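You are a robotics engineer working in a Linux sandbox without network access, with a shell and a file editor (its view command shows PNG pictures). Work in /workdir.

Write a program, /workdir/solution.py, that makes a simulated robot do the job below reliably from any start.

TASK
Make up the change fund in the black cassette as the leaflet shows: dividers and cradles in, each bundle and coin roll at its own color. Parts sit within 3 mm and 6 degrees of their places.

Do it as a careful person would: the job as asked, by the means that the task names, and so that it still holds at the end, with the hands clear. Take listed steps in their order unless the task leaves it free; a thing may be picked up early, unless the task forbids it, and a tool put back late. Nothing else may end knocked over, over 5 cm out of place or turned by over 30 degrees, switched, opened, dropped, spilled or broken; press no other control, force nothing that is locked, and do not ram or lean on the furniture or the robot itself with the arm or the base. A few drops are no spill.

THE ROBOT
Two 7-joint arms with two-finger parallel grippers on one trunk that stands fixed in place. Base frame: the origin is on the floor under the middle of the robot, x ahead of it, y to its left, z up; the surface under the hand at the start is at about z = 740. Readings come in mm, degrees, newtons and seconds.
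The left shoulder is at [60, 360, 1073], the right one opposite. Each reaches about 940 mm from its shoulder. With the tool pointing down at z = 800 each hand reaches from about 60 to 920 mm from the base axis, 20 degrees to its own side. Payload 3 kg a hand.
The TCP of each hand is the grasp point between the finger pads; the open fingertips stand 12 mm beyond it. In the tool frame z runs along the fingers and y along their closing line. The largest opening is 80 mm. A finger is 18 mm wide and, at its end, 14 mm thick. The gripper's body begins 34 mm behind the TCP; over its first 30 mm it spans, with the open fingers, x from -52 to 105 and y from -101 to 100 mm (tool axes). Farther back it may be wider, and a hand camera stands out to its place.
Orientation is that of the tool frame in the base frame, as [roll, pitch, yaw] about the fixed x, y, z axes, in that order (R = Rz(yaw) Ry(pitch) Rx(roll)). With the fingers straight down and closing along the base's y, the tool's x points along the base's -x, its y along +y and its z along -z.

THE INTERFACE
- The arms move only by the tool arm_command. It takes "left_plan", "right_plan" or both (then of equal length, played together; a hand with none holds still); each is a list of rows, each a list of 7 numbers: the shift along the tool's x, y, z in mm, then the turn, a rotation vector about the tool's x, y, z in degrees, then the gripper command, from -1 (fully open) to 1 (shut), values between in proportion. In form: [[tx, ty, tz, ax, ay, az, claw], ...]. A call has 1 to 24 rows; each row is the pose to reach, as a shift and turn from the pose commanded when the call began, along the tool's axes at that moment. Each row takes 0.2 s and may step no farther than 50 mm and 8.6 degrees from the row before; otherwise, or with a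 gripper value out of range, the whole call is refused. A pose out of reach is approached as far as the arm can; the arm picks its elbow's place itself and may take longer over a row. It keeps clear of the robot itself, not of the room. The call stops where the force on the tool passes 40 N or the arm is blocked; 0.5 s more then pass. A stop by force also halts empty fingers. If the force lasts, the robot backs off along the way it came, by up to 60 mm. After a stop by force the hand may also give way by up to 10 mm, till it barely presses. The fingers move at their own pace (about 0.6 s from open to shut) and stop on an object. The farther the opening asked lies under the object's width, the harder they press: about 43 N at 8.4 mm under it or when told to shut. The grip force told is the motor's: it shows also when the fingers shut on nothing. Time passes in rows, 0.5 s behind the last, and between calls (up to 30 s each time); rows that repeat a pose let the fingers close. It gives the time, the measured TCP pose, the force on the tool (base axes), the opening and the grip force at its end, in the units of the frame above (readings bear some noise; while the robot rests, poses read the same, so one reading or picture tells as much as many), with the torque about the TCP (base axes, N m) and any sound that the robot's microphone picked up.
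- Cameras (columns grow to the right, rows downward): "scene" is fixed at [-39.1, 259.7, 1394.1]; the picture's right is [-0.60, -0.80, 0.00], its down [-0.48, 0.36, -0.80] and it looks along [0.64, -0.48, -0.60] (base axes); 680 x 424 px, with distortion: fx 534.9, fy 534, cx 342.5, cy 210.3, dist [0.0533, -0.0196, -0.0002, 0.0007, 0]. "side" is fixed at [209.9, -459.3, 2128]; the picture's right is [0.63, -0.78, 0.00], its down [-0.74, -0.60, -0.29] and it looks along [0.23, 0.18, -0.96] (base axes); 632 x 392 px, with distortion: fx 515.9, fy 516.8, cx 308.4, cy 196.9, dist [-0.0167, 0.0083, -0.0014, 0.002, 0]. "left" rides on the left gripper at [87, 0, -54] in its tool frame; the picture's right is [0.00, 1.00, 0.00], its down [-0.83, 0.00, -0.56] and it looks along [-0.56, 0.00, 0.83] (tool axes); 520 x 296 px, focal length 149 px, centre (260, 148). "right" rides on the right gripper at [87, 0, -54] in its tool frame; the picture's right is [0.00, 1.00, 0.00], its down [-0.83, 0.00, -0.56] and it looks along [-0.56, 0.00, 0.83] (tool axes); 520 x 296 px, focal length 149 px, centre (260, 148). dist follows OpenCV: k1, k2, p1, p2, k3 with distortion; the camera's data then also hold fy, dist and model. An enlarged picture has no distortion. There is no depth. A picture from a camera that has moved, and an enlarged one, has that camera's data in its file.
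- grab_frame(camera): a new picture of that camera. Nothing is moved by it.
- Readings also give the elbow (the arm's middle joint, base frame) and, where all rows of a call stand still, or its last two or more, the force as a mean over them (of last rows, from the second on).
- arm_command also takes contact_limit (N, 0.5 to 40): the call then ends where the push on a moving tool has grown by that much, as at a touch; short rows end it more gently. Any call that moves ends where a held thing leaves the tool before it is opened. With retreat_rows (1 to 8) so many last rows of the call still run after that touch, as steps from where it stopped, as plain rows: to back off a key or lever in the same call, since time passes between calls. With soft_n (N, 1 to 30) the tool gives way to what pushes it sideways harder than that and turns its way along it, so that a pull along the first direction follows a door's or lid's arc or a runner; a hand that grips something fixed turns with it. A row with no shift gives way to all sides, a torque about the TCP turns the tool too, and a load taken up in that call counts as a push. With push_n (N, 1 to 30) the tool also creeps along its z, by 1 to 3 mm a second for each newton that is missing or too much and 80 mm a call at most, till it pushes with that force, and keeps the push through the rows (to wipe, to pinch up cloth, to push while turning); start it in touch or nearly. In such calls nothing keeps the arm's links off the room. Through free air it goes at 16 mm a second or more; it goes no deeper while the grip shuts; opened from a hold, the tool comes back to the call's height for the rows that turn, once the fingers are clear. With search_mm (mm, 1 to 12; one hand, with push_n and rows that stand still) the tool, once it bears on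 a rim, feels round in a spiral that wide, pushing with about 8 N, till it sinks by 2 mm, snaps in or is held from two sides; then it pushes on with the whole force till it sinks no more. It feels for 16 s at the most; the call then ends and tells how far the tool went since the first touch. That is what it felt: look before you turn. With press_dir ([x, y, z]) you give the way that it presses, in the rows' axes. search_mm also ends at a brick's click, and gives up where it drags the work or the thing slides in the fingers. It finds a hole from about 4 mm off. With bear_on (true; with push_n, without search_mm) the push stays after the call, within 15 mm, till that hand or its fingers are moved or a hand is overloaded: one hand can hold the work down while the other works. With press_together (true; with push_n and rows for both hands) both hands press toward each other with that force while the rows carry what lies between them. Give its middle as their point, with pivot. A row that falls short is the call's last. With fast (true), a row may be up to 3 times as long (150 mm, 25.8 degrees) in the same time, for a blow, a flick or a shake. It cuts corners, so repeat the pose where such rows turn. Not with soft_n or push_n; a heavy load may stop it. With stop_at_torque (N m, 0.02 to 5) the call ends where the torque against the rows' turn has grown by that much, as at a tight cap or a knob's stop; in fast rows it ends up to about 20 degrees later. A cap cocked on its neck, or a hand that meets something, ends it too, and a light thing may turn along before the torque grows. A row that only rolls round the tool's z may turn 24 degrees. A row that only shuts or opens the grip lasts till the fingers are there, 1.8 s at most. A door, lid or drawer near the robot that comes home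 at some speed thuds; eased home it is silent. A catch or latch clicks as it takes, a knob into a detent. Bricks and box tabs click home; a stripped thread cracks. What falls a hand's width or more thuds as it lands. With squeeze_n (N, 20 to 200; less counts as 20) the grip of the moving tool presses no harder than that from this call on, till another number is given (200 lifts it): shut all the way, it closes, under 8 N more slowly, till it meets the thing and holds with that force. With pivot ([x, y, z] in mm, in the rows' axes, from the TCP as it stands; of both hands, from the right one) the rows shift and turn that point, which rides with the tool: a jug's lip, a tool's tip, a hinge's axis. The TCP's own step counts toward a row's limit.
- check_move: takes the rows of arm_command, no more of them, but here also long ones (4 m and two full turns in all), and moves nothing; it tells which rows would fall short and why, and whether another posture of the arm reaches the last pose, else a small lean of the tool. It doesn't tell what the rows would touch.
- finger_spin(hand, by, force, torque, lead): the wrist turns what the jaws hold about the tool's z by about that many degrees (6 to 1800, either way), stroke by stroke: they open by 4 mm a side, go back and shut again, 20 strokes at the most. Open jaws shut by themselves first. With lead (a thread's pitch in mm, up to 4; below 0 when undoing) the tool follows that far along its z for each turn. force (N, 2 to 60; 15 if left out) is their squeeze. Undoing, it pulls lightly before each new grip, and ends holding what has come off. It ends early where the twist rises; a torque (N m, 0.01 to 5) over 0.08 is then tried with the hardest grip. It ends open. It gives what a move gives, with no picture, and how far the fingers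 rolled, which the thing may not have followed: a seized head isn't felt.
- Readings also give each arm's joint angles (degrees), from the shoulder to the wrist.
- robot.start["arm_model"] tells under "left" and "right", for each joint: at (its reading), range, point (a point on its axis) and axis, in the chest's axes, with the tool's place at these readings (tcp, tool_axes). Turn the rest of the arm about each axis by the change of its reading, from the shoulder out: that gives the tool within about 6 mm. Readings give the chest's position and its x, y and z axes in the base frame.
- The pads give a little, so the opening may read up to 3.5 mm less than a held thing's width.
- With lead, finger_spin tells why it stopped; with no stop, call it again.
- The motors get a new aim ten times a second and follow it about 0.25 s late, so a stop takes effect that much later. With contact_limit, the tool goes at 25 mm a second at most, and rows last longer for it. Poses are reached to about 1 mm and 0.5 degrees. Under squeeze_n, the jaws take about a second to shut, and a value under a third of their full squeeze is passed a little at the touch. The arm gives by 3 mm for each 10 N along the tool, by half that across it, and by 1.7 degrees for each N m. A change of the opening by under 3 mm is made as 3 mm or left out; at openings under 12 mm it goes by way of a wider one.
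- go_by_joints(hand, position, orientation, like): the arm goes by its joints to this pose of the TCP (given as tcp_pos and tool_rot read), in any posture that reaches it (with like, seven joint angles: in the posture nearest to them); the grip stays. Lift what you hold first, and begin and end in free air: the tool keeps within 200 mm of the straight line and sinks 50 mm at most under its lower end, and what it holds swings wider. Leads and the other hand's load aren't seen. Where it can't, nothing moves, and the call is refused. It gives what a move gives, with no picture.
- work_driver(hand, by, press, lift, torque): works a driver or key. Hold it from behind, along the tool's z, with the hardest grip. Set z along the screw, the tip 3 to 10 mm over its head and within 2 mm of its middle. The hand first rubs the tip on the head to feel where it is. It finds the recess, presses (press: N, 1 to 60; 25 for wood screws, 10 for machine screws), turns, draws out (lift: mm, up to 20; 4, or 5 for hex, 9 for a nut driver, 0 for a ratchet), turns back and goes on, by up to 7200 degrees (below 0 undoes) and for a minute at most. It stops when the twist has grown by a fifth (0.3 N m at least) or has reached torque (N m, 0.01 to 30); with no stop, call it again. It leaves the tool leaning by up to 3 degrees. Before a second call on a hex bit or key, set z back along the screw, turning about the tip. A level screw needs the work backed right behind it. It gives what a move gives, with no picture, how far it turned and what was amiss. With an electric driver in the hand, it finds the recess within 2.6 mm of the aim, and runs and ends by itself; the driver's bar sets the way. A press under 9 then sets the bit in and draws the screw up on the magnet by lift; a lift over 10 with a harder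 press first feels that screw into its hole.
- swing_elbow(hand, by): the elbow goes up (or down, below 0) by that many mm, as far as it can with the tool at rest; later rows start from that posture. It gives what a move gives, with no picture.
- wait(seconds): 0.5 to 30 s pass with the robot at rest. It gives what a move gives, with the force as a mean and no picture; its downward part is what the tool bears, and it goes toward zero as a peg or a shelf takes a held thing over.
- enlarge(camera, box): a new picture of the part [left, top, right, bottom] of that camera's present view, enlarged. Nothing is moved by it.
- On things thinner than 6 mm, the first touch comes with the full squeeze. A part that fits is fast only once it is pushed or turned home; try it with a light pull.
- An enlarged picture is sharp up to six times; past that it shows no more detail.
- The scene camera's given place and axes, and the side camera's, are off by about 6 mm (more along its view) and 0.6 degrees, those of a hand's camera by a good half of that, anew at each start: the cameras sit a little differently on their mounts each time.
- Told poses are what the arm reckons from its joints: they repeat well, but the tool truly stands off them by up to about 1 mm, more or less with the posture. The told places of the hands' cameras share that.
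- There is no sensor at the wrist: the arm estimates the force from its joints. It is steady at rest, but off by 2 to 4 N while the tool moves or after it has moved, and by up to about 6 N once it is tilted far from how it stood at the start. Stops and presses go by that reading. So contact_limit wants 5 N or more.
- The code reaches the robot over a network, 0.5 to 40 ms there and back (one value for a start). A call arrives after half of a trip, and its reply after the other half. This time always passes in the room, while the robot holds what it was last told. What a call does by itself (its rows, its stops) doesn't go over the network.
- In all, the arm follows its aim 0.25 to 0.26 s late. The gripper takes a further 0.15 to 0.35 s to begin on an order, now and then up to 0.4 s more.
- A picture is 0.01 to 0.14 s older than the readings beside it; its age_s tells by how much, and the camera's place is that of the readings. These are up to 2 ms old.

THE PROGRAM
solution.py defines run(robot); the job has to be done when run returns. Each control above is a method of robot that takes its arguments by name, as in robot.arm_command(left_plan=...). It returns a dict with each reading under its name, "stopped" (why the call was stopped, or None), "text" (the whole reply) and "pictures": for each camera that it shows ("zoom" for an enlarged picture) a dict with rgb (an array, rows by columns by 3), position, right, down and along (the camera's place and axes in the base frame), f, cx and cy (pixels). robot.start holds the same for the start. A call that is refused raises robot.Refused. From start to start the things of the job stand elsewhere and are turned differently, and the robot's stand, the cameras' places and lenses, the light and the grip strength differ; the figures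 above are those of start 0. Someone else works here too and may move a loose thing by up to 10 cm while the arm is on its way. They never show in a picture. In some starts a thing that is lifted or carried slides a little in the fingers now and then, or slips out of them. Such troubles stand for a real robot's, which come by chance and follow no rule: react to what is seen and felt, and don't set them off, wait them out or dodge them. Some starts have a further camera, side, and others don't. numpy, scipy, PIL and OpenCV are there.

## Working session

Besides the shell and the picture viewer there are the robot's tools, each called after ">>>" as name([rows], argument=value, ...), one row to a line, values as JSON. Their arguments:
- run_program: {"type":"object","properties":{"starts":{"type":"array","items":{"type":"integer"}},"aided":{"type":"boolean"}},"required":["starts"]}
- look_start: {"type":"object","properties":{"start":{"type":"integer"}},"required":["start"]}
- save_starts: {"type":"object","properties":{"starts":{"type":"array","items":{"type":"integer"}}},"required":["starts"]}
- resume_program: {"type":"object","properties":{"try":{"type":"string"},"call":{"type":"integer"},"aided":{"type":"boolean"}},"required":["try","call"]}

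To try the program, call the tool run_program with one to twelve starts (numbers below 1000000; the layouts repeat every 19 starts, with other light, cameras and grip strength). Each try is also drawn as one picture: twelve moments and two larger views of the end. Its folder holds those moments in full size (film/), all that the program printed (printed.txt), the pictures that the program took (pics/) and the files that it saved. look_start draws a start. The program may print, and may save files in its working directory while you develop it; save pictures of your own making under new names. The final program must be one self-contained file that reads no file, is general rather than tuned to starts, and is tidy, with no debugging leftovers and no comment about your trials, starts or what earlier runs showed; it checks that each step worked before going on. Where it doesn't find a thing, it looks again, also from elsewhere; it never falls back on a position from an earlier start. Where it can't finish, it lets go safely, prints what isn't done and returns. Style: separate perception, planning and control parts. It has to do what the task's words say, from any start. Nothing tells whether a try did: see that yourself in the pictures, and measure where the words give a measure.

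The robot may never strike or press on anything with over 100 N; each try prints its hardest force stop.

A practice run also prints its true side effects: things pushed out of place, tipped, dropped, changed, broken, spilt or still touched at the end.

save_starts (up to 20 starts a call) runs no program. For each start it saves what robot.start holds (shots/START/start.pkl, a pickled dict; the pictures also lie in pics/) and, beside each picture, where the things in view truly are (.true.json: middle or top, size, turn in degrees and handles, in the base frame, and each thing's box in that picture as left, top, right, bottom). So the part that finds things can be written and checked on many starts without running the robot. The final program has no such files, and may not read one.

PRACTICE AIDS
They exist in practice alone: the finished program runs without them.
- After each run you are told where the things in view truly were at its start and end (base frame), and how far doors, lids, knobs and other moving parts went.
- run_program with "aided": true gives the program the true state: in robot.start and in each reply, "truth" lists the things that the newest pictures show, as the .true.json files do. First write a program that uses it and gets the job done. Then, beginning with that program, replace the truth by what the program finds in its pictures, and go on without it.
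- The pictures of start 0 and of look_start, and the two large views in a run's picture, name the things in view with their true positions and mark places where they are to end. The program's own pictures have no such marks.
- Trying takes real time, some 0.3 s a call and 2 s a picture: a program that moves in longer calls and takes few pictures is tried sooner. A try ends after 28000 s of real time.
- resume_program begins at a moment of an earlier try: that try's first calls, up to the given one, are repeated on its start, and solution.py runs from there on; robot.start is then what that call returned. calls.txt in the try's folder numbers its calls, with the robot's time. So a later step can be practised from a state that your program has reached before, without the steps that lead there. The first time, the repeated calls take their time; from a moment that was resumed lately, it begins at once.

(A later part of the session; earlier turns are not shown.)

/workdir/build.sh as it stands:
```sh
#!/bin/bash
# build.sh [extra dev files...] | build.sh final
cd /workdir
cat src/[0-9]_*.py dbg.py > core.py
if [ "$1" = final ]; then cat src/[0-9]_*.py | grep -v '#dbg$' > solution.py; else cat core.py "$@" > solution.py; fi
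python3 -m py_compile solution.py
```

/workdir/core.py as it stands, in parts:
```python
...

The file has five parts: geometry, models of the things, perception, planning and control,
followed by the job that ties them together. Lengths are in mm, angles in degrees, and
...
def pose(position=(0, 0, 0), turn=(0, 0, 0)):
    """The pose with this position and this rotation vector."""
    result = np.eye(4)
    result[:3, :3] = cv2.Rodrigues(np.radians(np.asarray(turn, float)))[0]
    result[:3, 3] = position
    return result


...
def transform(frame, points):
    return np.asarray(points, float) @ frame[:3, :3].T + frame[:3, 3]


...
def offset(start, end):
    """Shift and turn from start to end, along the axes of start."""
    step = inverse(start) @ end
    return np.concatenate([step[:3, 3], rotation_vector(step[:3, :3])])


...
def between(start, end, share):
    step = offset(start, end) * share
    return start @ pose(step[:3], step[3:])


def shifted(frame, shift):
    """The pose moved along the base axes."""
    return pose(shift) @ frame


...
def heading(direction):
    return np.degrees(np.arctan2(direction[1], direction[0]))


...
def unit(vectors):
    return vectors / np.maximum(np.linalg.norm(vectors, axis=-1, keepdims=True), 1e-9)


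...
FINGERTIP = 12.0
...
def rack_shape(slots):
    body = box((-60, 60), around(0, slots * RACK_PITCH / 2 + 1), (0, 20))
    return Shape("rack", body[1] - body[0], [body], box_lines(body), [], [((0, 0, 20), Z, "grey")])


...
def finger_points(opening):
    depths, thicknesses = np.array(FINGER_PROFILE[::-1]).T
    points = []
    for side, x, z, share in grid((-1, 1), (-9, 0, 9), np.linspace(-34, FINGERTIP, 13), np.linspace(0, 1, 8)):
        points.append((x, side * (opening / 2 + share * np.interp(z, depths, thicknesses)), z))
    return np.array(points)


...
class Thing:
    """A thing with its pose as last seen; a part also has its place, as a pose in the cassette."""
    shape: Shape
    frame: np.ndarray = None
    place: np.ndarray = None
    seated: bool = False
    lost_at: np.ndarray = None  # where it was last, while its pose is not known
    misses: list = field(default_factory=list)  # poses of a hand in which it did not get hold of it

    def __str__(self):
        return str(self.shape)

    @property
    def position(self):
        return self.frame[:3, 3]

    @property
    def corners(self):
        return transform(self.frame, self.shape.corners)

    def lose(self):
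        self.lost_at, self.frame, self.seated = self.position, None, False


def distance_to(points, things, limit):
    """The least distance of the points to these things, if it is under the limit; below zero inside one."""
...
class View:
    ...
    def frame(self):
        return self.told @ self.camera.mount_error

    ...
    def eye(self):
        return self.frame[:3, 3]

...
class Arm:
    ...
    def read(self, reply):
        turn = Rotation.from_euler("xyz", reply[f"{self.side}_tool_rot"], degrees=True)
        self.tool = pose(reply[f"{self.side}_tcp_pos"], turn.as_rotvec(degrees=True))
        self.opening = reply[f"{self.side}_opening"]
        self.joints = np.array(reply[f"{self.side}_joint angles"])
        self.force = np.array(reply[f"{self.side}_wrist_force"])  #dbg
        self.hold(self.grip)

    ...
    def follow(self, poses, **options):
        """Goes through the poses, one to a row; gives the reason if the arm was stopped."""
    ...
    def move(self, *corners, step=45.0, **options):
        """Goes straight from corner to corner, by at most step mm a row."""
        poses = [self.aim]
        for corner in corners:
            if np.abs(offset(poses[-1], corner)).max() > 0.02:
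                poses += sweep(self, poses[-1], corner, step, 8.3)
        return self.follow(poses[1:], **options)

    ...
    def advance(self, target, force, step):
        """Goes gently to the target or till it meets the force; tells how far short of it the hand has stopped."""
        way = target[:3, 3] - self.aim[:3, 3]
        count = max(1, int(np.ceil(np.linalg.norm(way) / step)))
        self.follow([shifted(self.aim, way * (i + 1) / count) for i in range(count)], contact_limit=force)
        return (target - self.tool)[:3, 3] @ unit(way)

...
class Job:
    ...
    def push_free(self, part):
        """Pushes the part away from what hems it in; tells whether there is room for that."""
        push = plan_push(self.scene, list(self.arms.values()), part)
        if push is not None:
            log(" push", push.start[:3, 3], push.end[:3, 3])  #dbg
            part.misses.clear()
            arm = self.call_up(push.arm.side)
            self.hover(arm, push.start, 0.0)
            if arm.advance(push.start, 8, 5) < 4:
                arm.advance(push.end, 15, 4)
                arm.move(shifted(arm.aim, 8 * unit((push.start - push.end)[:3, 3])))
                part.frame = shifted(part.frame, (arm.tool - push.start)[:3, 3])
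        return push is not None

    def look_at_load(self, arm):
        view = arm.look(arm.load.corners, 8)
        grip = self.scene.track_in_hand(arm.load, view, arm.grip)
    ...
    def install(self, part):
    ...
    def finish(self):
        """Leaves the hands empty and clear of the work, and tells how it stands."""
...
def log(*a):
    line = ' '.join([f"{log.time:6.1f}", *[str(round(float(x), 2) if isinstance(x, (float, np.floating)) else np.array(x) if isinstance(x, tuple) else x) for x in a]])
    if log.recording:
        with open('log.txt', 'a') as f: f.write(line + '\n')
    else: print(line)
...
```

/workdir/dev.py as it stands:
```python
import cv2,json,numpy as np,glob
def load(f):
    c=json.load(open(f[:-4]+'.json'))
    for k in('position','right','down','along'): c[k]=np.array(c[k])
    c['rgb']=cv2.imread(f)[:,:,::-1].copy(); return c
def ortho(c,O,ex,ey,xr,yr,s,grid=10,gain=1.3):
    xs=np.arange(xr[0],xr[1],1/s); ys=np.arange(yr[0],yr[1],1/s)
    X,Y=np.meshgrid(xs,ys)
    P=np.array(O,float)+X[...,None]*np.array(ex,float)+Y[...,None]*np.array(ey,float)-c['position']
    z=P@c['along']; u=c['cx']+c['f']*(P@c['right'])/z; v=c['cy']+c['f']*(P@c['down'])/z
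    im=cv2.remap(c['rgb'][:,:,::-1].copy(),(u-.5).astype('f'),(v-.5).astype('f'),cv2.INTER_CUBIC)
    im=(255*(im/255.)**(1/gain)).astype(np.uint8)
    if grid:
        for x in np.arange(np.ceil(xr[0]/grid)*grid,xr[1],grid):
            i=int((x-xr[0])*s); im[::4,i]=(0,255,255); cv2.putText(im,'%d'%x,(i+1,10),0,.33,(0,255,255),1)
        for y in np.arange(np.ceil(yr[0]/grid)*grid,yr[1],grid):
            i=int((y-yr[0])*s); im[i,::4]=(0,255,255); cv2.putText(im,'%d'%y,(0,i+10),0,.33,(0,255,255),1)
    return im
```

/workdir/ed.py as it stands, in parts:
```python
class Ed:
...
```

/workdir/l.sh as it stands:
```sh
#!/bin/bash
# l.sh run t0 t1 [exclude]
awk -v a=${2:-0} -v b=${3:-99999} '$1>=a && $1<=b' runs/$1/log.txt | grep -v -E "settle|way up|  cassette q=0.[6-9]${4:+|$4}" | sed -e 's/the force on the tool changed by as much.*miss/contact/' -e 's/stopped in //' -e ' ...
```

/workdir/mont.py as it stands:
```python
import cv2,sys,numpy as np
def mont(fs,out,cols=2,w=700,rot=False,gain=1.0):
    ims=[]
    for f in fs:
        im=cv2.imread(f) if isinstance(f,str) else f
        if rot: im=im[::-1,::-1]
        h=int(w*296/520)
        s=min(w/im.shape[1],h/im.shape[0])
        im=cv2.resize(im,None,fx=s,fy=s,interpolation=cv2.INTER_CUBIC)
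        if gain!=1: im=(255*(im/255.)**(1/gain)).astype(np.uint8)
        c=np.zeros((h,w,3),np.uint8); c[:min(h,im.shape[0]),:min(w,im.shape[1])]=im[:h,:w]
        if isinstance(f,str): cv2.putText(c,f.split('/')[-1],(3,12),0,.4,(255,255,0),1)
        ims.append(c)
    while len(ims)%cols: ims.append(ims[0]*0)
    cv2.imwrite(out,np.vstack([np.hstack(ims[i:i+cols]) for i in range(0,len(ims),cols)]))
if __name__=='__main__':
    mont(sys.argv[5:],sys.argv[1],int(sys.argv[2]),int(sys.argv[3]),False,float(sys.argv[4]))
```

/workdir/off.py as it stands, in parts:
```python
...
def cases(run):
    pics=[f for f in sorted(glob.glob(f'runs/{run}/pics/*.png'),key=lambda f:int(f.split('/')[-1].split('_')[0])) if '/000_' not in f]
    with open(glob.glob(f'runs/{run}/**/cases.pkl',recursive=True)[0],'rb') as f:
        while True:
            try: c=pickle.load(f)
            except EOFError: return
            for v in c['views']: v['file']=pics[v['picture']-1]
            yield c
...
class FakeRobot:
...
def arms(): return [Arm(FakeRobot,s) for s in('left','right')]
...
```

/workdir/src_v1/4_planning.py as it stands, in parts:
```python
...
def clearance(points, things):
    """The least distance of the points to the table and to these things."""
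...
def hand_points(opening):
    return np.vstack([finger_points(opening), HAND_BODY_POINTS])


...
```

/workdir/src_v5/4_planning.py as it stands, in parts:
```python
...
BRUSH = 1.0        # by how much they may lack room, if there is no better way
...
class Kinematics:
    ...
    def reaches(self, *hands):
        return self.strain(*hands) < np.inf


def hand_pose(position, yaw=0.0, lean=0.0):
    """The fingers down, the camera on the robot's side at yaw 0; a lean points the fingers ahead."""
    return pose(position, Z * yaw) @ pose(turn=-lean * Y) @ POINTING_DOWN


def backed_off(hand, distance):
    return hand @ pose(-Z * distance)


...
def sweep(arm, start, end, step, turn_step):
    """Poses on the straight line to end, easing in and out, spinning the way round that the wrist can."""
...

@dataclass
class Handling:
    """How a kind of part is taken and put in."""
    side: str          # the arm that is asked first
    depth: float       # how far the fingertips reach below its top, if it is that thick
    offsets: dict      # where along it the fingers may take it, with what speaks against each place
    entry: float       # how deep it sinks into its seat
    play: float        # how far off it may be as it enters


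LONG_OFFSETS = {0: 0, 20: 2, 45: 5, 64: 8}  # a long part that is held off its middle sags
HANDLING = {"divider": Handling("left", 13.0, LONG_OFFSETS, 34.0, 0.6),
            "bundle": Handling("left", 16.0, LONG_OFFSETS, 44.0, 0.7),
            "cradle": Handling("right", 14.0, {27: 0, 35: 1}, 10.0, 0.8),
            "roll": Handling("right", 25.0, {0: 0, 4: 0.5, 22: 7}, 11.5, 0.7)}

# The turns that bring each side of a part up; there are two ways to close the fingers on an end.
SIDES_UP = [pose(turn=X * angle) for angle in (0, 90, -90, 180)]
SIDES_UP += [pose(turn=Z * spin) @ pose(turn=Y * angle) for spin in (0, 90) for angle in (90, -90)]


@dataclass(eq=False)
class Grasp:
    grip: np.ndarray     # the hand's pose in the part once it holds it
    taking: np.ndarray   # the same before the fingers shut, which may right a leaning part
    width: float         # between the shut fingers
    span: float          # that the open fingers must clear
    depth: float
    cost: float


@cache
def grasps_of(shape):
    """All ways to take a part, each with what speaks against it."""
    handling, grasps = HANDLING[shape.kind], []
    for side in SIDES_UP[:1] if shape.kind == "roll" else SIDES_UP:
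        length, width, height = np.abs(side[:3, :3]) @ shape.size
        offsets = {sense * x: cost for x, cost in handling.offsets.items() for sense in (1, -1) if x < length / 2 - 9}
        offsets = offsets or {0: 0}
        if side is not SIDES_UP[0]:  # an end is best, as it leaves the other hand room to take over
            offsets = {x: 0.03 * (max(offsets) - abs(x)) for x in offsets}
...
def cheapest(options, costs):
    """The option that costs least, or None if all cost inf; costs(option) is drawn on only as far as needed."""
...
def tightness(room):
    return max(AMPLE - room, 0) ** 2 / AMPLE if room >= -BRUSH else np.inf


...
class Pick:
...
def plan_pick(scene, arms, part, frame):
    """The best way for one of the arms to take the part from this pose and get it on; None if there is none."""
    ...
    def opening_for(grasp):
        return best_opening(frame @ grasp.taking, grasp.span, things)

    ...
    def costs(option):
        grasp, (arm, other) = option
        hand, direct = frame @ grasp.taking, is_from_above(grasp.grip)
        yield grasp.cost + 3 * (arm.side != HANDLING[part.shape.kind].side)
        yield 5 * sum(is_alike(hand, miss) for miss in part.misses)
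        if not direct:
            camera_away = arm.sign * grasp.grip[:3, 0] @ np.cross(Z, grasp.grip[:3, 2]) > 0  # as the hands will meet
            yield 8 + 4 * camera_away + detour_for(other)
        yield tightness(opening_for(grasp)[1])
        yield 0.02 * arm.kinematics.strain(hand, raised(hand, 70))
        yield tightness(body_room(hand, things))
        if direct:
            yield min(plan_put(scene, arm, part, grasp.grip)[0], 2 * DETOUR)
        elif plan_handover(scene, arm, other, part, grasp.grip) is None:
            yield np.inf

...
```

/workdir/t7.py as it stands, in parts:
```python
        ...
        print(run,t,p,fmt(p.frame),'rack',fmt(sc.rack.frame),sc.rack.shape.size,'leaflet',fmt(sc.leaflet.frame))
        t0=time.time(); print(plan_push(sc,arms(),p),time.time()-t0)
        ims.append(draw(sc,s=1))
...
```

```bash
cd /workdir && cp -r src src_v6 && cat ed.py && cat > e.py <<'E'
from ed import Ed
r=Ed('planning')
s=open('src/4_planning.py').read()
i=s.index('@dataclass\nclass Push:')
s=s[:i]+'''@dataclass
class Push:
    arm: object
    start: np.ndarray
    end: np.ndarray
    on_top: bool  # the fingers drag the part by its top, for want of room behind it


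def pushing_spots(points, middle, way):
    """Where shut fingertips may begin to move a part along the way, each with the idle way till they meet it."""
    points = points[np.abs((points - middle) @ np.cross(Z, way)) < 9]
    along = (points - middle) @ way
    face = points[along < along.min() + 9, 2]
    yield np.append((middle + way * (along.min() - 20))[:2], max(face.min() + 2.5, face.max() - 14)), 8.0
    for ahead in np.arange(0, along.max() - 5, 25):
        yield np.append((middle + way * ahead)[:2], points[np.abs(along - ahead) < 12, 2].max()), 0.0


def plan_push(scene, arms, part):
    """A move with shut fingers that gets the part away from what hems it in; None if there is no room for one."""
    things, points = scene.things(without=part), transform(part.frame, part.shape.surface)
    lengthwise = heading(part.frame[:3, 0])

    def direction(turn):
        return pose(turn=Z * (lengthwise + turn))[:3, 0]

    @cache
    def push_for(turn, distance):
        spots = pushing_spots(points, part.position, direction(turn))
        for (spot, idle), lean, arm, yaw in itertools.product(spots, (0, 20, -20), arms, (0, 180, 90, -90)):
            start = backed_off(hand_pose(spot + Z * 9 * abs(np.sin(np.radians(lean))), lengthwise + yaw, lean), FINGERTIP)
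            end = shifted(start, direction(turn) * (distance + idle))
            path = (transform(between(start, end, share), hand_points(0)) for share in np.linspace(0, 1, 10))
            if all(clearance(bulk, things) > 1 for bulk in path) and arm.kinematics.reaches(start, end):
                return Push(arm, start, end, on_top=not idle)
        return None

    def costs(option):
        turn, distance = option
        shift = direction(turn) * distance
        topples = np.ptp(points[:, 2]) > 0.6 * np.ptp(points @ np.cross(Z, direction(0))) and turn % 180
        yield 0.04 * distance + 8 * bool(topples) + 0.2 * (25 - distance_to(points + shift, things, 25))
        in_slot = min(clearance(points, things), 0) if turn % 180 == 0 else 0
        jam = in_slot - min(clearance(points + shift * share, things) for share in (0.3, 0.6, 1))
        yield max(jam, 0) if jam < 5 else np.inf
        yield np.inf if push_for(*option) is None else 2 * push_for(*option).on_top
        pick = plan_pick(scene, arms, part, shifted(part.frame, shift))
        yield 20 if pick is None else pick.grasp.cost

    best = cheapest(itertools.product(range(0, 360, 45), (28, 50, 80, 110)), costs)
    return best and push_for(*best)
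'''
open('src/4_planning.py','w').write(s)
r=Ed('planning')
r('''        yield tightness(opening_for(grasp)[1])
''','''        yield tightness(opening_for(grasp)[1])
        for opening in np.arange(grasp.width, grasp.span, 16):  # nothing else may come between the fingers
            yield 0 if clearance(transform(hand, finger_points(opening)), things) > -2 * BRUSH else np.inf
''')
r=Ed('job')
r('''            if arm.advance(push.start, 8, 5) < 4:
                arm.advance(push.end, 15, 4)
                arm.move(shifted(arm.aim, 8 * unit((push.start - push.end)[:3, 3])))
                part.frame = shifted(part.frame, (arm.tool - push.start)[:3, 3])
''','''            if arm.advance(push.start, 8, 5) < 4:
                if push.on_top:
                    arm.drag(push.end, 8)
                else:
                    arm.advance(push.end, 15, 4)
                    arm.move(shifted(arm.aim, 8 * unit((push.start - push.end)[:3, 3])))
                part.frame = shifted(part.frame, (arm.tool - push.start)[:3, 3])
''')
r=Ed('control')
r('''    @property
    def is_contorted''','''    def drag(self, target, force):
        """Goes slowly to the target while the fingertips bear on what is under them with this force."""
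        self.follow([self.aim] * 4 + sweep(self, self.aim, target, 7.5, 8.3), push_n=force)
        self.aim = self.tool

    @property
    def is_contorted''')
E
python3 e.py && ./build.sh && cat >> t7.py <<'E'
E
sed -i 's/t0=time.time(); print(plan_push(sc,arms(),p),time.time()-t0)/t0=time.time(); q=plan_push(sc,arms(),p); print(q and (q.arm.side,fmt(q.start),(q.end-q.start)[:3,3],q.on_top),time.time()-t0); k=plan_pick(sc,arms(),p,p.frame); print("   pick",k and (k.arm.side,k.grasp.cost,k.opening))/' t7.py && python3 t7.py
```

```text
class Ed:
    def __init__(s,p): s.p=p if '/' in p else [f for f in __import__('glob').glob('src/*.py') if p in f][0]; s.s=open(s.p).read()
    def __call__(s,a,b,n=1):
        assert s.s.count(a)==n,(s.s.count(a),a)
        s.s=s.s.replace(a,b); open(s.p,'w').write(s.s)
    def block(s,start,end,b):
        assert s.s.count(start)==1,(s.s.count(start),start)
        i=s.s.index(start); j=s.s.index(end,i+len(start)) if end else len(s.s)
        s.s=s.s[:i]+b+s.s[j:]; open(s.p,'w').write(s.s)
022_start4189 703.7 red bundle [ 663.08    7.23  745.63   90.15   -0.18 -179.75] rack [516.5  122.93 740.     0.     0.     2.93] [120. 268.  20.] leaflet [ 812.1  -238.58  746.18   -0.04   31.32   -4.35]
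('left', '[663.08   7.23 763.08 180.     0.    90.25]', array([19.71, 19.88,  0.  ]), True) 1.3538382053375244
   pick None
022_start4195 218.4 divider [ 759.77  -78.88  763.06    0.11   -0.06 -175.43] rack [706.7  116.59 740.     0.     0.    17.94] [120. 268.  20.] leaflet [ 997.21 -269.25  738.68   -0.29   33.8    -1.12]
('right', '[ 755.67  -79.21  799.43 -180.     20.   -175.43]', array([79.75,  6.38,  0.  ]), True) 19.429120779037476
   pick None
022_start4195 456.9 divider [778.15 -34.61 743.97 -90.7    0.05  13.37] rack [706.7  116.59 740.     0.     0.    17.94] [120. 268.  20.] leaflet [ 997.21 -269.25  738.68   -0.29   33.8    -1.12]
('left', '[777.2  -30.62 764.39 180.    20.   103.37]', array([-77.83, -18.49,   0.  ]), True) 18.93246102333069
   pick None
022_start4189 146.2 divider [563.05 -16.36 761.18 -25.76   0.13   3.43] rack [516.5  122.93 740.     0.     0.     2.93] [120. 268.  20.] leaflet [ 812.1  -238.58  746.18   -0.04   31.32   -4.35]
('left', '[ 455.2   -22.83  779.07  180.      0.   -176.57]', array([117.79,   7.07,   0.  ]), False) 8.134846210479736
   pick ('left', 4.4, 43.09873267083636)
```

```bash
cd /workdir && cat > mkres.py <<'E'
# mkres.py run time : writes xr.py, a harness that restores the scene recorded at that moment and goes on with the job
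from off import *
import sys,base64
run,t=sys.argv[1],float(sys.argv[2]); only=sys.argv[3] if len(sys.argv)>3 else ''
cams={}; best=None
for c in cases(run):
    if c['t']>t+.05: break
    for v in c['views']:
        side=json.load(open(v['file'][:-4]+'.json')).get('camera') or ''
        side='left' if 'left' in str(side)+v['file'] else 'right' if 'right' in str(side)+v['file'] else None
        cams[v['table'].tobytes()]=(v['table'].tolist(),v['mount_error'].tolist())
    best=c
L=[l for l in open(f'runs/{run}/log.txt') if 'calibrated' in l]
post=[l.split()[2] for l in open(f'runs/{run}/log.txt') if 'posture' in l or 'calibrated' in l]
order=[post[i-1] for i,p in enumerate(post) if p not in('left','right')]
offs=[np.array(l.split('[')[2].split(']')[0].split(),float) for l in L]
cam={s:min(cams.values(),key=lambda c:np.abs(offset(np.eye(4),np.array(c[1]))-o).max()) for s,o in zip(order,offs)}
T=lambda d:{k:(v.tolist() if isinstance(v,np.ndarray) else v) for k,v in d.items()}
data=dict(cam=cam,fixed=[T(d) for d in best['fixed']],parts=[T(d) for d in best['parts']],part=best['part'],model=FakeRobot.start['arm_model'])
open('xr.py','w').write('''

_D=%r
def _thing(d):
    sh=rack_shape(round(d['size'][1]/38)) if d['kind']=='rack' else globals()[d['kind']+'_shape'](*([d['color']] if d['color'] else []))
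    A=lambda v:None if v is None else np.array(v)
    return Thing(sh,A(d['frame']),A(d['place']),d['seated'])
def run(robot):
    st=dict(robot.wait(seconds=.5)); st['arm_model']=_D['model']
    st['pictures']={s:robot.grab_frame(camera=s)['pictures'][s] for s in('left','right')}; log.pictures=0
    class R:
        start=st
        def __getattr__(self,k): return getattr(robot,k)
    job=Job(R()); sc=job.scene
    for s,(table,err) in _D['cam'].items(): job.arms[s].camera.table_color,job.arms[s].camera.mount_error=np.array(table,np.float32),np.array(err)
    sc.cassette,sc.leaflet,sc.rack=map(_thing,_D['fixed']); sc.parts=[_thing(d) for d in _D['parts']]; sc.cassette_home=sc.cassette.frame
    part=sc.parts[_D['part']]; part.lose()
    try:
        job.install(part)
        for p in sc.parts:
            if p.shape.kind==%r and not p.seated: job.install(p)
    finally: job.finish()
'''%(data,only))
print(best['t'],best['tag'],order)
E
python3 mkres.py 022_start4189 703.7 && ./build.sh xr.py
```

```text
703.7 track ['left', 'right']
```

>>> resume_program(try="022_start4189", call=498, aided=true)

```text
start 4189: the program ran to its end; ended at 844 s after 84 calls; force stops 0; side effects: none; picture: runs/023_start4189/film.png
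truly, at the start (base frame, mm): bill divider middle [524.0, 7.0, 767.0], turned 3.0 degrees; bill divider middle [522.0, 45.0, 767.0], turned 3.0 degrees; bill divider middle [520.0, 83.0, 767.0], turned 3.0 degrees; one dollar bundle middle [516.0, 159.0, 778.0], turned 3.0 degrees; five dollar bundle middle [512.0, 235.0, 778.0], turned 3.0 degrees; ten dollar bundle middle [518.0, 121.0, 778.0], turned 3.0 degrees; twenty dollar bundle middle [514.0, 197.0, 778.0], turned 3.0 degrees; red coin cradle middle [553.0, -532.0, 753.0], turned 130.0 degrees; penny roll middle [704.0, -433.0, 755.0], turned -86.0 degrees; blue coin cradle middle [560.0, -372.0, 753.0], turned -92.0 degrees; nickel roll middle [711.0, -536.0, 756.0], turned -86.0 degrees; green coin cradle middle [523.0, -663.0, 753.0], turned -7.0 degrees; dime roll middle [701.0, -381.0, 754.0], turned -86.0 degrees; orange coin cradle middle [453.0, -423.0, 753.0], turned 89.0 degrees; quarter roll middle [708.0, -484.0, 757.0], turned -86.0 degrees; bill rack middle [518.0, 121.0, 750.0], turned 3.0 degrees
truly, at the end (base frame, mm): bill divider middle [625.0, -98.0, 770.0], turned -1.0 degrees; bill divider middle [625.0, -68.0, 770.0], turned -1.0 degrees; bill divider middle [624.0, -126.0, 770.0], turned -1.0 degrees; one dollar bundle middle [624.0, -53.0, 781.0], turned -1.0 degrees; five dollar bundle middle [624.0, -83.0, 781.0], turned 179.0 degrees; ten dollar bundle middle [518.0, 121.0, 778.0], turned 3.0 degrees; twenty dollar bundle middle [514.0, 197.0, 778.0], turned 3.0 degrees; red coin cradle middle [575.0, -199.0, 765.0], turned 89.0 degrees; penny roll middle [574.0, -199.0, 776.0], turned -90.0 degrees; blue coin cradle middle [575.0, -267.0, 765.0], turned -91.0 degrees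; nickel roll middle [575.0, -268.0, 777.0], turned -91.0 degrees; green coin cradle middle [672.0, -200.0, 765.0], turned 90.0 degrees; dime roll middle [671.0, -199.0, 775.0], turned -90.0 degrees; orange coin cradle middle [672.0, -268.0, 765.0], turned 89.0 degrees; quarter roll middle [672.0, -267.0, 778.0], turned -91.0 degrees; coin roll rest middle [706.0, -458.0, 744.0], turned -86.0 degrees
Not done: yellow bundle, purple bundle.
```

```bash
cd /workdir && ./l.sh 023_start4189 0 9999 posture; awk '$2>450 && $2<460' runs/022_start4195/calls.txt | tail -1; python3 mkres.py 022_start4195 456.9 divider && ./build.sh xr.py
```

```text
 0.0 == red bundle
 710.1 TRUTHFORMAT [{'name': 'bill divider', 'centre': [625.0, -98.0, 770.0], 'size': [176.0, 12.0, 44.0], 'yaw': -1.0, 'tilt': 0, 'foot_top_z': [748.
 719.0 explored red bundle q=0.97 c=1.00 e=887 [663.1 7. 745.5 -89.9 -0.2 -179.8] ERR [-0.9 1. 0.5] yaw 0 tilt 90
 736.9 track red bundle q=0.92 c=1.00 e=793 [0.1 0. -0.2 0.3 -0. -0. ] ERR [-0.8 1.1 0.3] yaw 0 tilt 90
 736.9 examined red bundle [663.2 7.1 745.3 -90.2 -0.1 -179.8] ERR [-0.8 1.1 0.3] yaw 0 tilt 90
 736.9 push [663.21 7.07 762.69] [682.93 26.95 762.69]
 753.2 astray [0.91 -1.42 5.49 0.1 0. 0. ] F [1.2 1.5 -1.4]
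 763.3 explored red bundle q=0.92 c=1.00 e=800 [682.9 27.2 745.4 -89.9 0.1 0.3] ERR [-1.1 1.2 0.4] yaw 0 tilt 90
 780.8 track red bundle q=0.93 c=1.00 e=811 [0.3 -0. -0.5 0.1 0. -0. ] ERR [-0.9 1.2 -0.1] yaw 0 tilt 90
 780.8 examined red bundle [683.1 27.2 744.9 -89.8 0.1 0.3] ERR [-0.9 1.2 -0.1] yaw 0 tilt 90
 780.8 pick left [64. -9.61 -0. ] [-0.12 0.99 -0. ] cost 0.7 opening 78.0
 791.2 track red bundle q=0.93 c=1.00 e=230 [0.1 -0.2 0.7 0.2 -0.1 0. ] ERR [-0.8 1. 0.6] yaw 0 tilt 90
 796.0 opening 0.0 65.7 [0.9 1.7 0.1]
 799.8 in hand 0.98 [-0.4 -0.4 -0. 0.1 -0.2 -0.3] ERR [-0.8 1. -0. ] yaw -0 tilt 90
 799.8 handover [480. 0. 930. 3.47 -63.61 155.93] [0. 0. 30.01] [0.12 -0. -0.99]
 809.1 in hand 0.98 [-0. -0.2 0.1 -0. 0.2 -0.3] ERR [-0.4 -0.3 -0.4] yaw 0 tilt 44
 817.4 opening 0.0 10.5 [1.5 -0.2 1.4]
 819.0 opening 80.0 79.8 [2.4 1.2 -0.2]
 829.2 in hand 0.98 [0.3 0. 0.5 0.1 0.2 -0.2] ERR [-1. 0.3 -1.1] yaw 0 tilt 0
 835.3 sunk [1.08 0. 0.63 0. 0.18 -0.06]
 837.1 opening 14.8 14.4 [1.9 0.7 0.4]
 840.4 track red bundle q=0.99 c=1.00 e=194 [-1.2 0.3 -0.1 -0.2 -0.1 0. ] ERR [-0.9 0.8 -0.9] yaw 1 tilt 0
 840.4 result red bundle [0.79 0.17]
263 456.9 s enlarge
456.9 track ['left', 'right']
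```

>>> resume_program(try="022_start4195", call=263, aided=true)

```text
start 4195: the program ran to its end; ended at 929 s after 260 calls; force stops 0; side effects: none; picture: runs/024_start4195/film.png
truly, at the start (base frame, mm): bill divider middle [744.0, 9.0, 767.0], turned 18.0 degrees; bill divider middle [732.0, 45.0, 767.0], turned 18.0 degrees; bill divider middle [720.0, 81.0, 767.0], turned 18.0 degrees; one dollar bundle middle [697.0, 153.0, 778.0], turned 18.0 degrees; five dollar bundle middle [674.0, 226.0, 778.0], turned 18.0 degrees; ten dollar bundle middle [709.0, 117.0, 778.0], turned 18.0 degrees; twenty dollar bundle middle [685.0, 190.0, 778.0], turned 18.0 degrees; red coin cradle middle [750.0, -567.0, 753.0], turned -90.0 degrees; penny roll middle [874.0, -469.0, 755.0], turned -80.0 degrees; blue coin cradle middle [601.0, -395.0, 753.0], turned 132.0 degrees; nickel roll middle [892.0, -571.0, 756.0], turned -80.0 degrees; green coin cradle middle [689.0, -662.0, 753.0], turned -66.0 degrees; dime roll middle [866.0, -418.0, 754.0], turned -80.0 degrees; orange coin cradle middle [729.0, -432.0, 753.0], turned -84.0 degrees; quarter roll middle [883.0, -519.0, 757.0], turned -80.0 degrees; bill rack middle [709.0, 117.0, 750.0], turned 18.0 degrees
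truly, at the end (base frame, mm): bill divider middle [776.0, -155.0, 770.0], turned 0.0 degrees; bill divider middle [775.0, -184.0, 770.0], turned -180.0 degrees; bill divider middle [774.0, -125.0, 770.0], turned 0.0 degrees; one dollar bundle middle [697.0, 153.0, 778.0], turned 18.0 degrees; five dollar bundle middle [674.0, 226.0, 778.0], turned 18.0 degrees; ten dollar bundle middle [709.0, 117.0, 778.0], turned 18.0 degrees; twenty dollar bundle middle [685.0, 190.0, 778.0], turned 18.0 degrees; red coin cradle middle [750.0, -567.0, 753.0], turned -90.0 degrees; penny roll middle [874.0, -469.0, 755.0], turned -80.0 degrees; blue coin cradle middle [601.0, -395.0, 753.0], turned 132.0 degrees; nickel roll middle [892.0, -571.0, 756.0], turned -80.0 degrees; green coin cradle middle [689.0, -662.0, 753.0], turned -66.0 degrees; dime roll middle [866.0, -418.0, 754.0], turned -80.0 degrees; orange coin cradle middle [729.0, -432.0, 753.0], turned -84.0 degrees; quarter roll middle [883.0, -519.0, 757.0], turned -80.0 degrees
The divider: it slipped out of the fingers.
Not done: orange cradle, green cradle, blue cradle, red cradle, orange roll, green roll, blue roll, red roll, blue bundle, red bundle, yellow bundle, purple bundle.
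```

```bash
cd /workdir && ./l.sh 024_start4195 0 9999 "posture|opening"
```

```text
 0.0 == divider
 463.4 TRUTHFORMAT [{'name': 'bill divider', 'centre': [775.0, -155.0, 770.0], 'size': [176.0, 12.0, 44.0], 'yaw': 0.0, 'tilt': 0, 'foot_top_z': [748.
 472.4 track divider q=0.87 c=0.98 e=970 [0.1 0.1 -0.1 -0.1 -0. 0. ] ERR [-1. -0.7 -2. ] yaw 0 tilt 0
 472.4 explored divider q=0.89 c=0.88 e=752 [778.2 -34.4 743.8 -90.5 0. 13.4] ERR [-1.8 -0.4 -2.2] yaw 0 tilt 90
 497.3 track divider q=0.90 c=0.85 e=1032 [0.1 -0.3 -0.2 -0.2 -0.1 -0. ] ERR [-1.7 -0.7 -2.4] yaw 0 tilt 90
 497.3 examined divider [778.3 -34.7 743.6 -90.7 -0.1 13.4] ERR [-1.7 -0.7 -2.4] yaw 0 tilt 90
 497.3 push [777.37 -30.67 764.04] [699.53 -49.15 764.04]
 537.0 astray [2.55 -1.53 6.51 0.17 0.2 -0.09] F [1.9 1. -1.5]
 555.1 track divider q=0.80 c=0.91 e=692 [1.1 1.5 2.8 0.1 0. 0. ] ERR [0.1 0.9 0.8] yaw -0 tilt 0
 555.1 explored divider q=0.81 c=0.98 e=532 [701.7 -53.5 748.6 92.6 0.3 -167.1] ERR [-0.3 0.5 2.6] yaw -0 tilt 90
 581.5 track divider q=0.89 c=0.95 e=875 [0.3 0.3 -1.5 2.1 0.8 -0.1] ERR [0.1 0.8 1. ] yaw -0 tilt 90
 581.5 examined divider [702.1 -53.2 747. 90.4 -0.1 -167.3] ERR [0.1 0.8 1. ] yaw -0 tilt 90
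 596.6 track divider q=0.98 c=1.00 e=255 [-0.6 -1. -1. 0.1 -0.1 0.1] ERR [-0.5 -0.2 0. ] yaw -0 tilt 90
 605.8 in hand 0.86 [-8.6 0.4 1.9 0.1 5.2 -1. ] ERR [-8.5 -1.4 3.1] yaw 1 tilt 90
 605.8 handover [480. 0. 930. 45.32 28.42 -5.12] [0. 0. 22.01] [0.12 0. -0.99]
 616.9 in hand 0.94 [11.1 0.3 -0.8 0. -5.5 -0. ] ERR [-3.1 0.3 0.8] yaw -0 tilt 52
 639.4 in hand 0.98 [-3. 0.4 -1.4 0. 0.1 -0.2] ERR [-0.2 1.5 0.9] yaw 0 tilt 0
 644.5 sunk [0.8 -0.04 0.87 -0.27 -0.1 0.21]
 649.8 track divider q=0.91 c=1.00 e=265 [-0.8 -0.5 0.9 -0.4 -0.3 -0.2] ERR [-0.1 0.9 2.3] yaw -0 tilt 0
 649.8 result divider [1.83 0.79]
 649.8 == divider
 663.6 explored divider q=0.70 c=0.94 e=352 [763.4 -87.5 760.3 -160.6 -0.1 -174.5] ERR [3.4 -6.5 -1.7] yaw -0 tilt 0
 690.5 track divider q=0.63 c=0.89 e=354 [0. -1.3 0.5 -4.7 -0.5 -0. ] ERR [3.4 -7.9 -1.3] yaw -0 tilt 0
 702.6 survey divider q=0.81 c=0.78 e=224 [758.4 -78.2 766.9 -0. -0.1 5.6] ERR [-1.6 2.8 4.9] yaw -0 tilt 0
 726.0 track divider q=0.92 c=0.86 e=1176 [1.6 -1.8 -3.7 0.2 0.3 -0.1] ERR [-0.1 1. 1.3] yaw -0 tilt 0
 726.0 examined divider [759.9 -80. 763.3 0.2 0.2 5.5] ERR [-0.1 1. 1.3] yaw -0 tilt 0
 743.9 track divider q=0.85 c=1.00 e=219 [-5.1 -1.9 -1.9 -0.2 -0.5 0.1] ERR [-5.2 -0.9 -0.6] yaw -0 tilt 0
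 743.9 push [754.44 -77.83 797.85] [644.97 -88.54 797.85]
 777.2 astray [1.75 -2.02 4.14 0.53 0.2 0.09] F [0.8 2. -2.2]
 794.6 explored divider q=0.73 c=0.93 e=662 [652.3 -92. 763. 0.3 -0. -169.2] ERR [0.3 1. 1. ] yaw -0 tilt 0
 822.2 track divider q=0.92 c=0.90 e=1275 [-0.1 0.1 0.4 0.3 0.1 0. ] ERR [0.2 1.1 1.4] yaw -0 tilt 0
 822.2 examined divider [652.2 -91.9 763.4 -0.1 -0.1 -169.2] ERR [0.2 1.1 1.4] yaw -0 tilt 0
 830.2 track divider q=0.91 c=1.00 e=288 [0.6 -0.3 -0.3 -0.3 -0.2 -0. ] ERR [0.8 0.8 1.1] yaw -0 tilt 0
 838.0 stop: row 4 (right hand): the held thing left the tool; the commanded pose is now the measured one miss [0.32 -0.34 -0.69 0.12 0.09 -0.14] F [-
 838.0 DROP divider [774.45 -124.96 831.47]
 839.1 SETBACK it slipped out of the fingers
 850.4 explored divider q=0.79 c=1.00 e=741 [765.1 -129.6 783.9 -53.1 -12.6 -174.4] ERR [0.1 1.4 1.9] yaw -0 tilt 54
 880.1 track divider q=0.91 c=1.00 e=1060 [-0.1 -0.2 -0. 0. 0. 0. ] ERR [0. 1.1 1.8] yaw -0 tilt 54
 880.1 examined divider [765. -129.9 783.8 -53.1 -12.6 -174.3] ERR [0. 1.1 1.8] yaw -0 tilt 54
 893.6 track divider q=0.90 c=1.00 e=279 [0.7 -0.4 0.9 -0. -0. 0. ] ERR [0.7 0.7 2.7] yaw -0 tilt 54
 905.2 in hand 0.82 [0.9 0.4 1.2 0.8 -0.5 0.1] ERR [-0.7 1.5 2.2] yaw -0 tilt 2
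 908.7 stop: row 7 (right hand): contact [-1.74 0.41 -27.92 0.16 -0.18 0.14] F [-4.8 -1. 0.3] op 11.0
 908.7 sunk [-1.3 -0.05 24.95 -0.14 -0.18 -0.16]
 912.9 in hand 0.86 [-0.4 0.3 0.4 0.3 -2.1 0.1] ERR [-0. 1.4 0.5] yaw -0 tilt 2
 919.8 sunk [0.37 -0.04 0.38 -0.15 0.17 -0.04]
 925.0 track divider q=0.88 c=1.00 e=248 [-1.4 0.2 1.4 -0.3 -0.5 0.1] ERR [0. 0.2 2.4] yaw 0 tilt 0
 925.0 result divider [1.99 0.48]
```

```bash
cd /workdir && python3 odd.py 022_start4183 | grep -v "way up" | cut -c1-140
```

```text
##### runs/022_start4183
61.2 == divider
   74.6 DROP test divider [646.77 4.64 854.73]
   75.3 SETBACK test drop
   88.5 explored divider q=0.72 c=1.00 [678. 89.5 783.3 -0.5 -0.2 -156.5] ERR [0. -0.5 1.3] yaw -1 tilt 0
   117.7 examined divider [677.9 89.9 783. -0. 0. -156.5] ERR [-0.1 -0.1 1. ] yaw -0 tilt 0
143.2 == divider
   155.2 DROP test divider [640.15 35.63 859.92]
   155.9 SETBACK test drop
   169.0 explored divider q=0.86 c=0.95 [686.1 52.1 747. 91. -0.2 -162.5] ERR [-0.9 0.1 1. ] yaw -0 tilt 90
   194.6 examined divider [686. 52.2 747.1 90.1 0.1 -162.4] ERR [-1. 0.2 1.1] yaw -0 tilt 90
   215.5 handover [480. 0. 930. 44.75 0. -4.96] [0. 0. 22.01] [-0.12 0. -0.99]
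256.2 == divider
   284.7 astray [-0.38 0.26 -4.2 -0.08 -0.02 -0.01] F [0.7 -1.1 5.8]
350.4 == blue cradle
   362.3 DROP test blue cradle [553.66 -219.59 806.55]
   363.0 SETBACK test drop
   374.3 explored blue cradle q=0.82 c=1.00 [477.7 -200.4 752.7 0.6 -0.2 5.2] ERR [-0.3 -0.4 -0.3] yaw -90 tilt 0
   393.0 examined blue cradle [477.8 -200.5 752.5 0.1 0. 5.3] ERR [-0.2 -0.5 -0.5] yaw -90 tilt 0
465.7 == green roll
   487.7 SETBACK it does not seem to sit right
   499.4 explored green roll q=0.82 c=0.91 [673.1 -156. 774.9 -18.9 1.4 -0.2] ERR [0.1 -1. -0.1] yaw 90 tilt 90
   523.9 examined green roll [673. -155.8 775. -6.5 0.8 -0.3] ERR [0. -0.8 0. ] yaw 90 tilt 90
571.7 == blue bundle
   588.6 DROP test blue bundle [622.65 75.54 870.67]
   589.3 SETBACK test drop
   602.5 track yellow bundle q=0.56 c=0.92 [-7.7 -3.8 1.7 2.2 0.3 -0.1] ERR [-5.8 -7.9 1.7] yaw 0 tilt 10
   602.5 explored blue bundle q=0.87 c=1.00 [612.1 170.9 784.2 -26.2 0. 26.3] ERR [-0.9 -0.1 0.2] yaw 0 tilt 27
   622.5 examined blue bundle [612. 171.2 784.3 -25.8 -0.5 26.4] ERR [-1. 0.2 0.3] yaw 0 tilt 27
   622.5 pick left [-64. 0. 27.06] [0. 0. -1.] cost 10.0 opening 49.56
   640.6 in hand 0.82 [1.7 0.4 20.1 0.1 26.2 0.1] ERR [-21.1 -0.9 -41.7] yaw -0 tilt 1
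   647.4 sunk [0.07 -0.43 -2.38 -0.23 0.24 -0.26]
   652.3 track blue bundle q=0.58 c=0.59 [5.7 -0.3 1.9 -0.4 0.1 -1.1] ERR [1.4 -1.5 -17.9] yaw -1 tilt 13
   652.3 SETBACK it does not seem to sit right
   666.5 explored blue bundle q=0.88 c=0.98 [628.4 -11.1 798.3 -0.2 13. 179.5] ERR [-0.6 -0.1 0.3] yaw -1 tilt 13
   686.0 examined blue bundle [628.4 -11.1 798.9 -0.2 12.9 179.5] ERR [-0.6 -0.1 0.9] yaw -1 tilt 13
712.7 == red bundle
   728.7 in hand 0.95 [0.3 0.2 5.1 -0.1 -0.1 0.1] ERR [0.2 -0.5 0.2] yaw -0 tilt 1
744.1 == yellow bundle
   770.0 sunk [-0.15 -0.43 7.97 0.03 0.03 0.16]
   775.5 track yellow bundle q=0.78 c=0.91 [-0.9 0.2 -1. -0.1 -0.2 -0.1] ERR [-0.6 -0.4 6.5] yaw -0 tilt 0
   775.5 SETBACK it does not seem to sit right
   793.2 explored yellow bundle q=0.87 c=0.99 [624. -69.2 780.6 179.6 -0. 180. ] ERR [0. -0.2 -0.4] yaw -0 tilt 0
   812.7 examined yellow bundle [624. -69.1 780.8 -0.7 -0.1 180. ] ERR [-0. -0.1 -0.2] yaw -0 tilt 0
812.7 == purple bundle
   830.6 DROP test purple bundle [618.95 -13.83 877.72]
   831.3 SETBACK test drop
   844.4 explored purple bundle q=0.97 c=0.95 [580. 30.4 767.2 -131.9 0.1 -0. ] ERR [-0. -0.6 1.2] yaw -0 tilt 48
   862.9 examined purple bundle [579.8 30.4 766.8 47.4 0.3 -0.2] ERR [-0.2 -0.6 0.8] yaw -0 tilt 48
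   862.9 pick left [-64. 0. 27.17] [0. 0. -1.] cost 14.4 opening 71.3
   874.5 SETBACK the fingers missed it
   888.5 explored purple bundle q=0.90 c=1.00 [579.6 30.5 767.2 47.7 0.2 -0.1] ERR [-0.4 -0.5 1.2] yaw -0 tilt 48
   907.3 examined purple bundle [579.7 30.3 766.9 47.6 0.2 -0.1] ERR [-0.3 -0.7 0.9] yaw -0 tilt 48
   907.3 pick left [-64. 0. 27.17] [0. 0. -1.] cost 14.4 opening 71.3
   918.2 SETBACK the fingers missed it
   932.3 explored purple bundle q=0.92 c=1.00 [579.7 30.6 766.8 -132.1 0.1 -0.1] ERR [-0.3 -0.4 0.8] yaw -0 tilt 48
   950.9 examined purple bundle [579.8 30.5 766.6 47.6 0.2 -0.1] ERR [-0.2 -0.5 0.6] yaw -0 tilt 48
   950.9 pick left [-64. 0. 27.17] [0. 0. -1.] cost 14.4 opening 71.3
   962.5 SETBACK the fingers missed it
   976.5 explored purple bundle q=0.92 c=1.00 [579.7 30.6 767. -131.9 0.2 -0. ] ERR [-0.3 -0.4 1. ] yaw -0 tilt 48
   994.7 examined purple bundle [579.7 30.5 767.2 47.6 0.3 -0.2] ERR [-0.3 -0.5 1.2] yaw -0 tilt 48
   994.7 push [678.76 30.16 778.97] [562.76 30.54 778.97]
   1036.5 explored purple bundle q=0.94 c=1.00 [553.5 38.9 745.8 89.9 -0.2 179.7] ERR [-0.5 -0.1 0.8] yaw -0 tilt 90
   1054.0 examined purple bundle [553.8 38.7 745.6 89.7 -0.2 179.8] ERR [-0.2 -0.3 0.6] yaw -0 tilt 90
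   1074.0 handover [480. 0. 930. 44.99 28.43 -6.7 ] [0. 0. 30.01] [0.12 0. -0.99]
```

```bash
cd /workdir && python3 - <<'E'
from ed import Ed
r=Ed('job')
r("len(part.misses) >= 3","len(part.misses) >= 2")
E
./build.sh x4.py && awk 'length>120 && !/#dbg/ {print FILENAME": "FNR": "length}' src/*.py
```

```text
src/2_models.py: 213: 121
src/4_planning.py: 247: 121
src/4_planning.py: 401: 122
```

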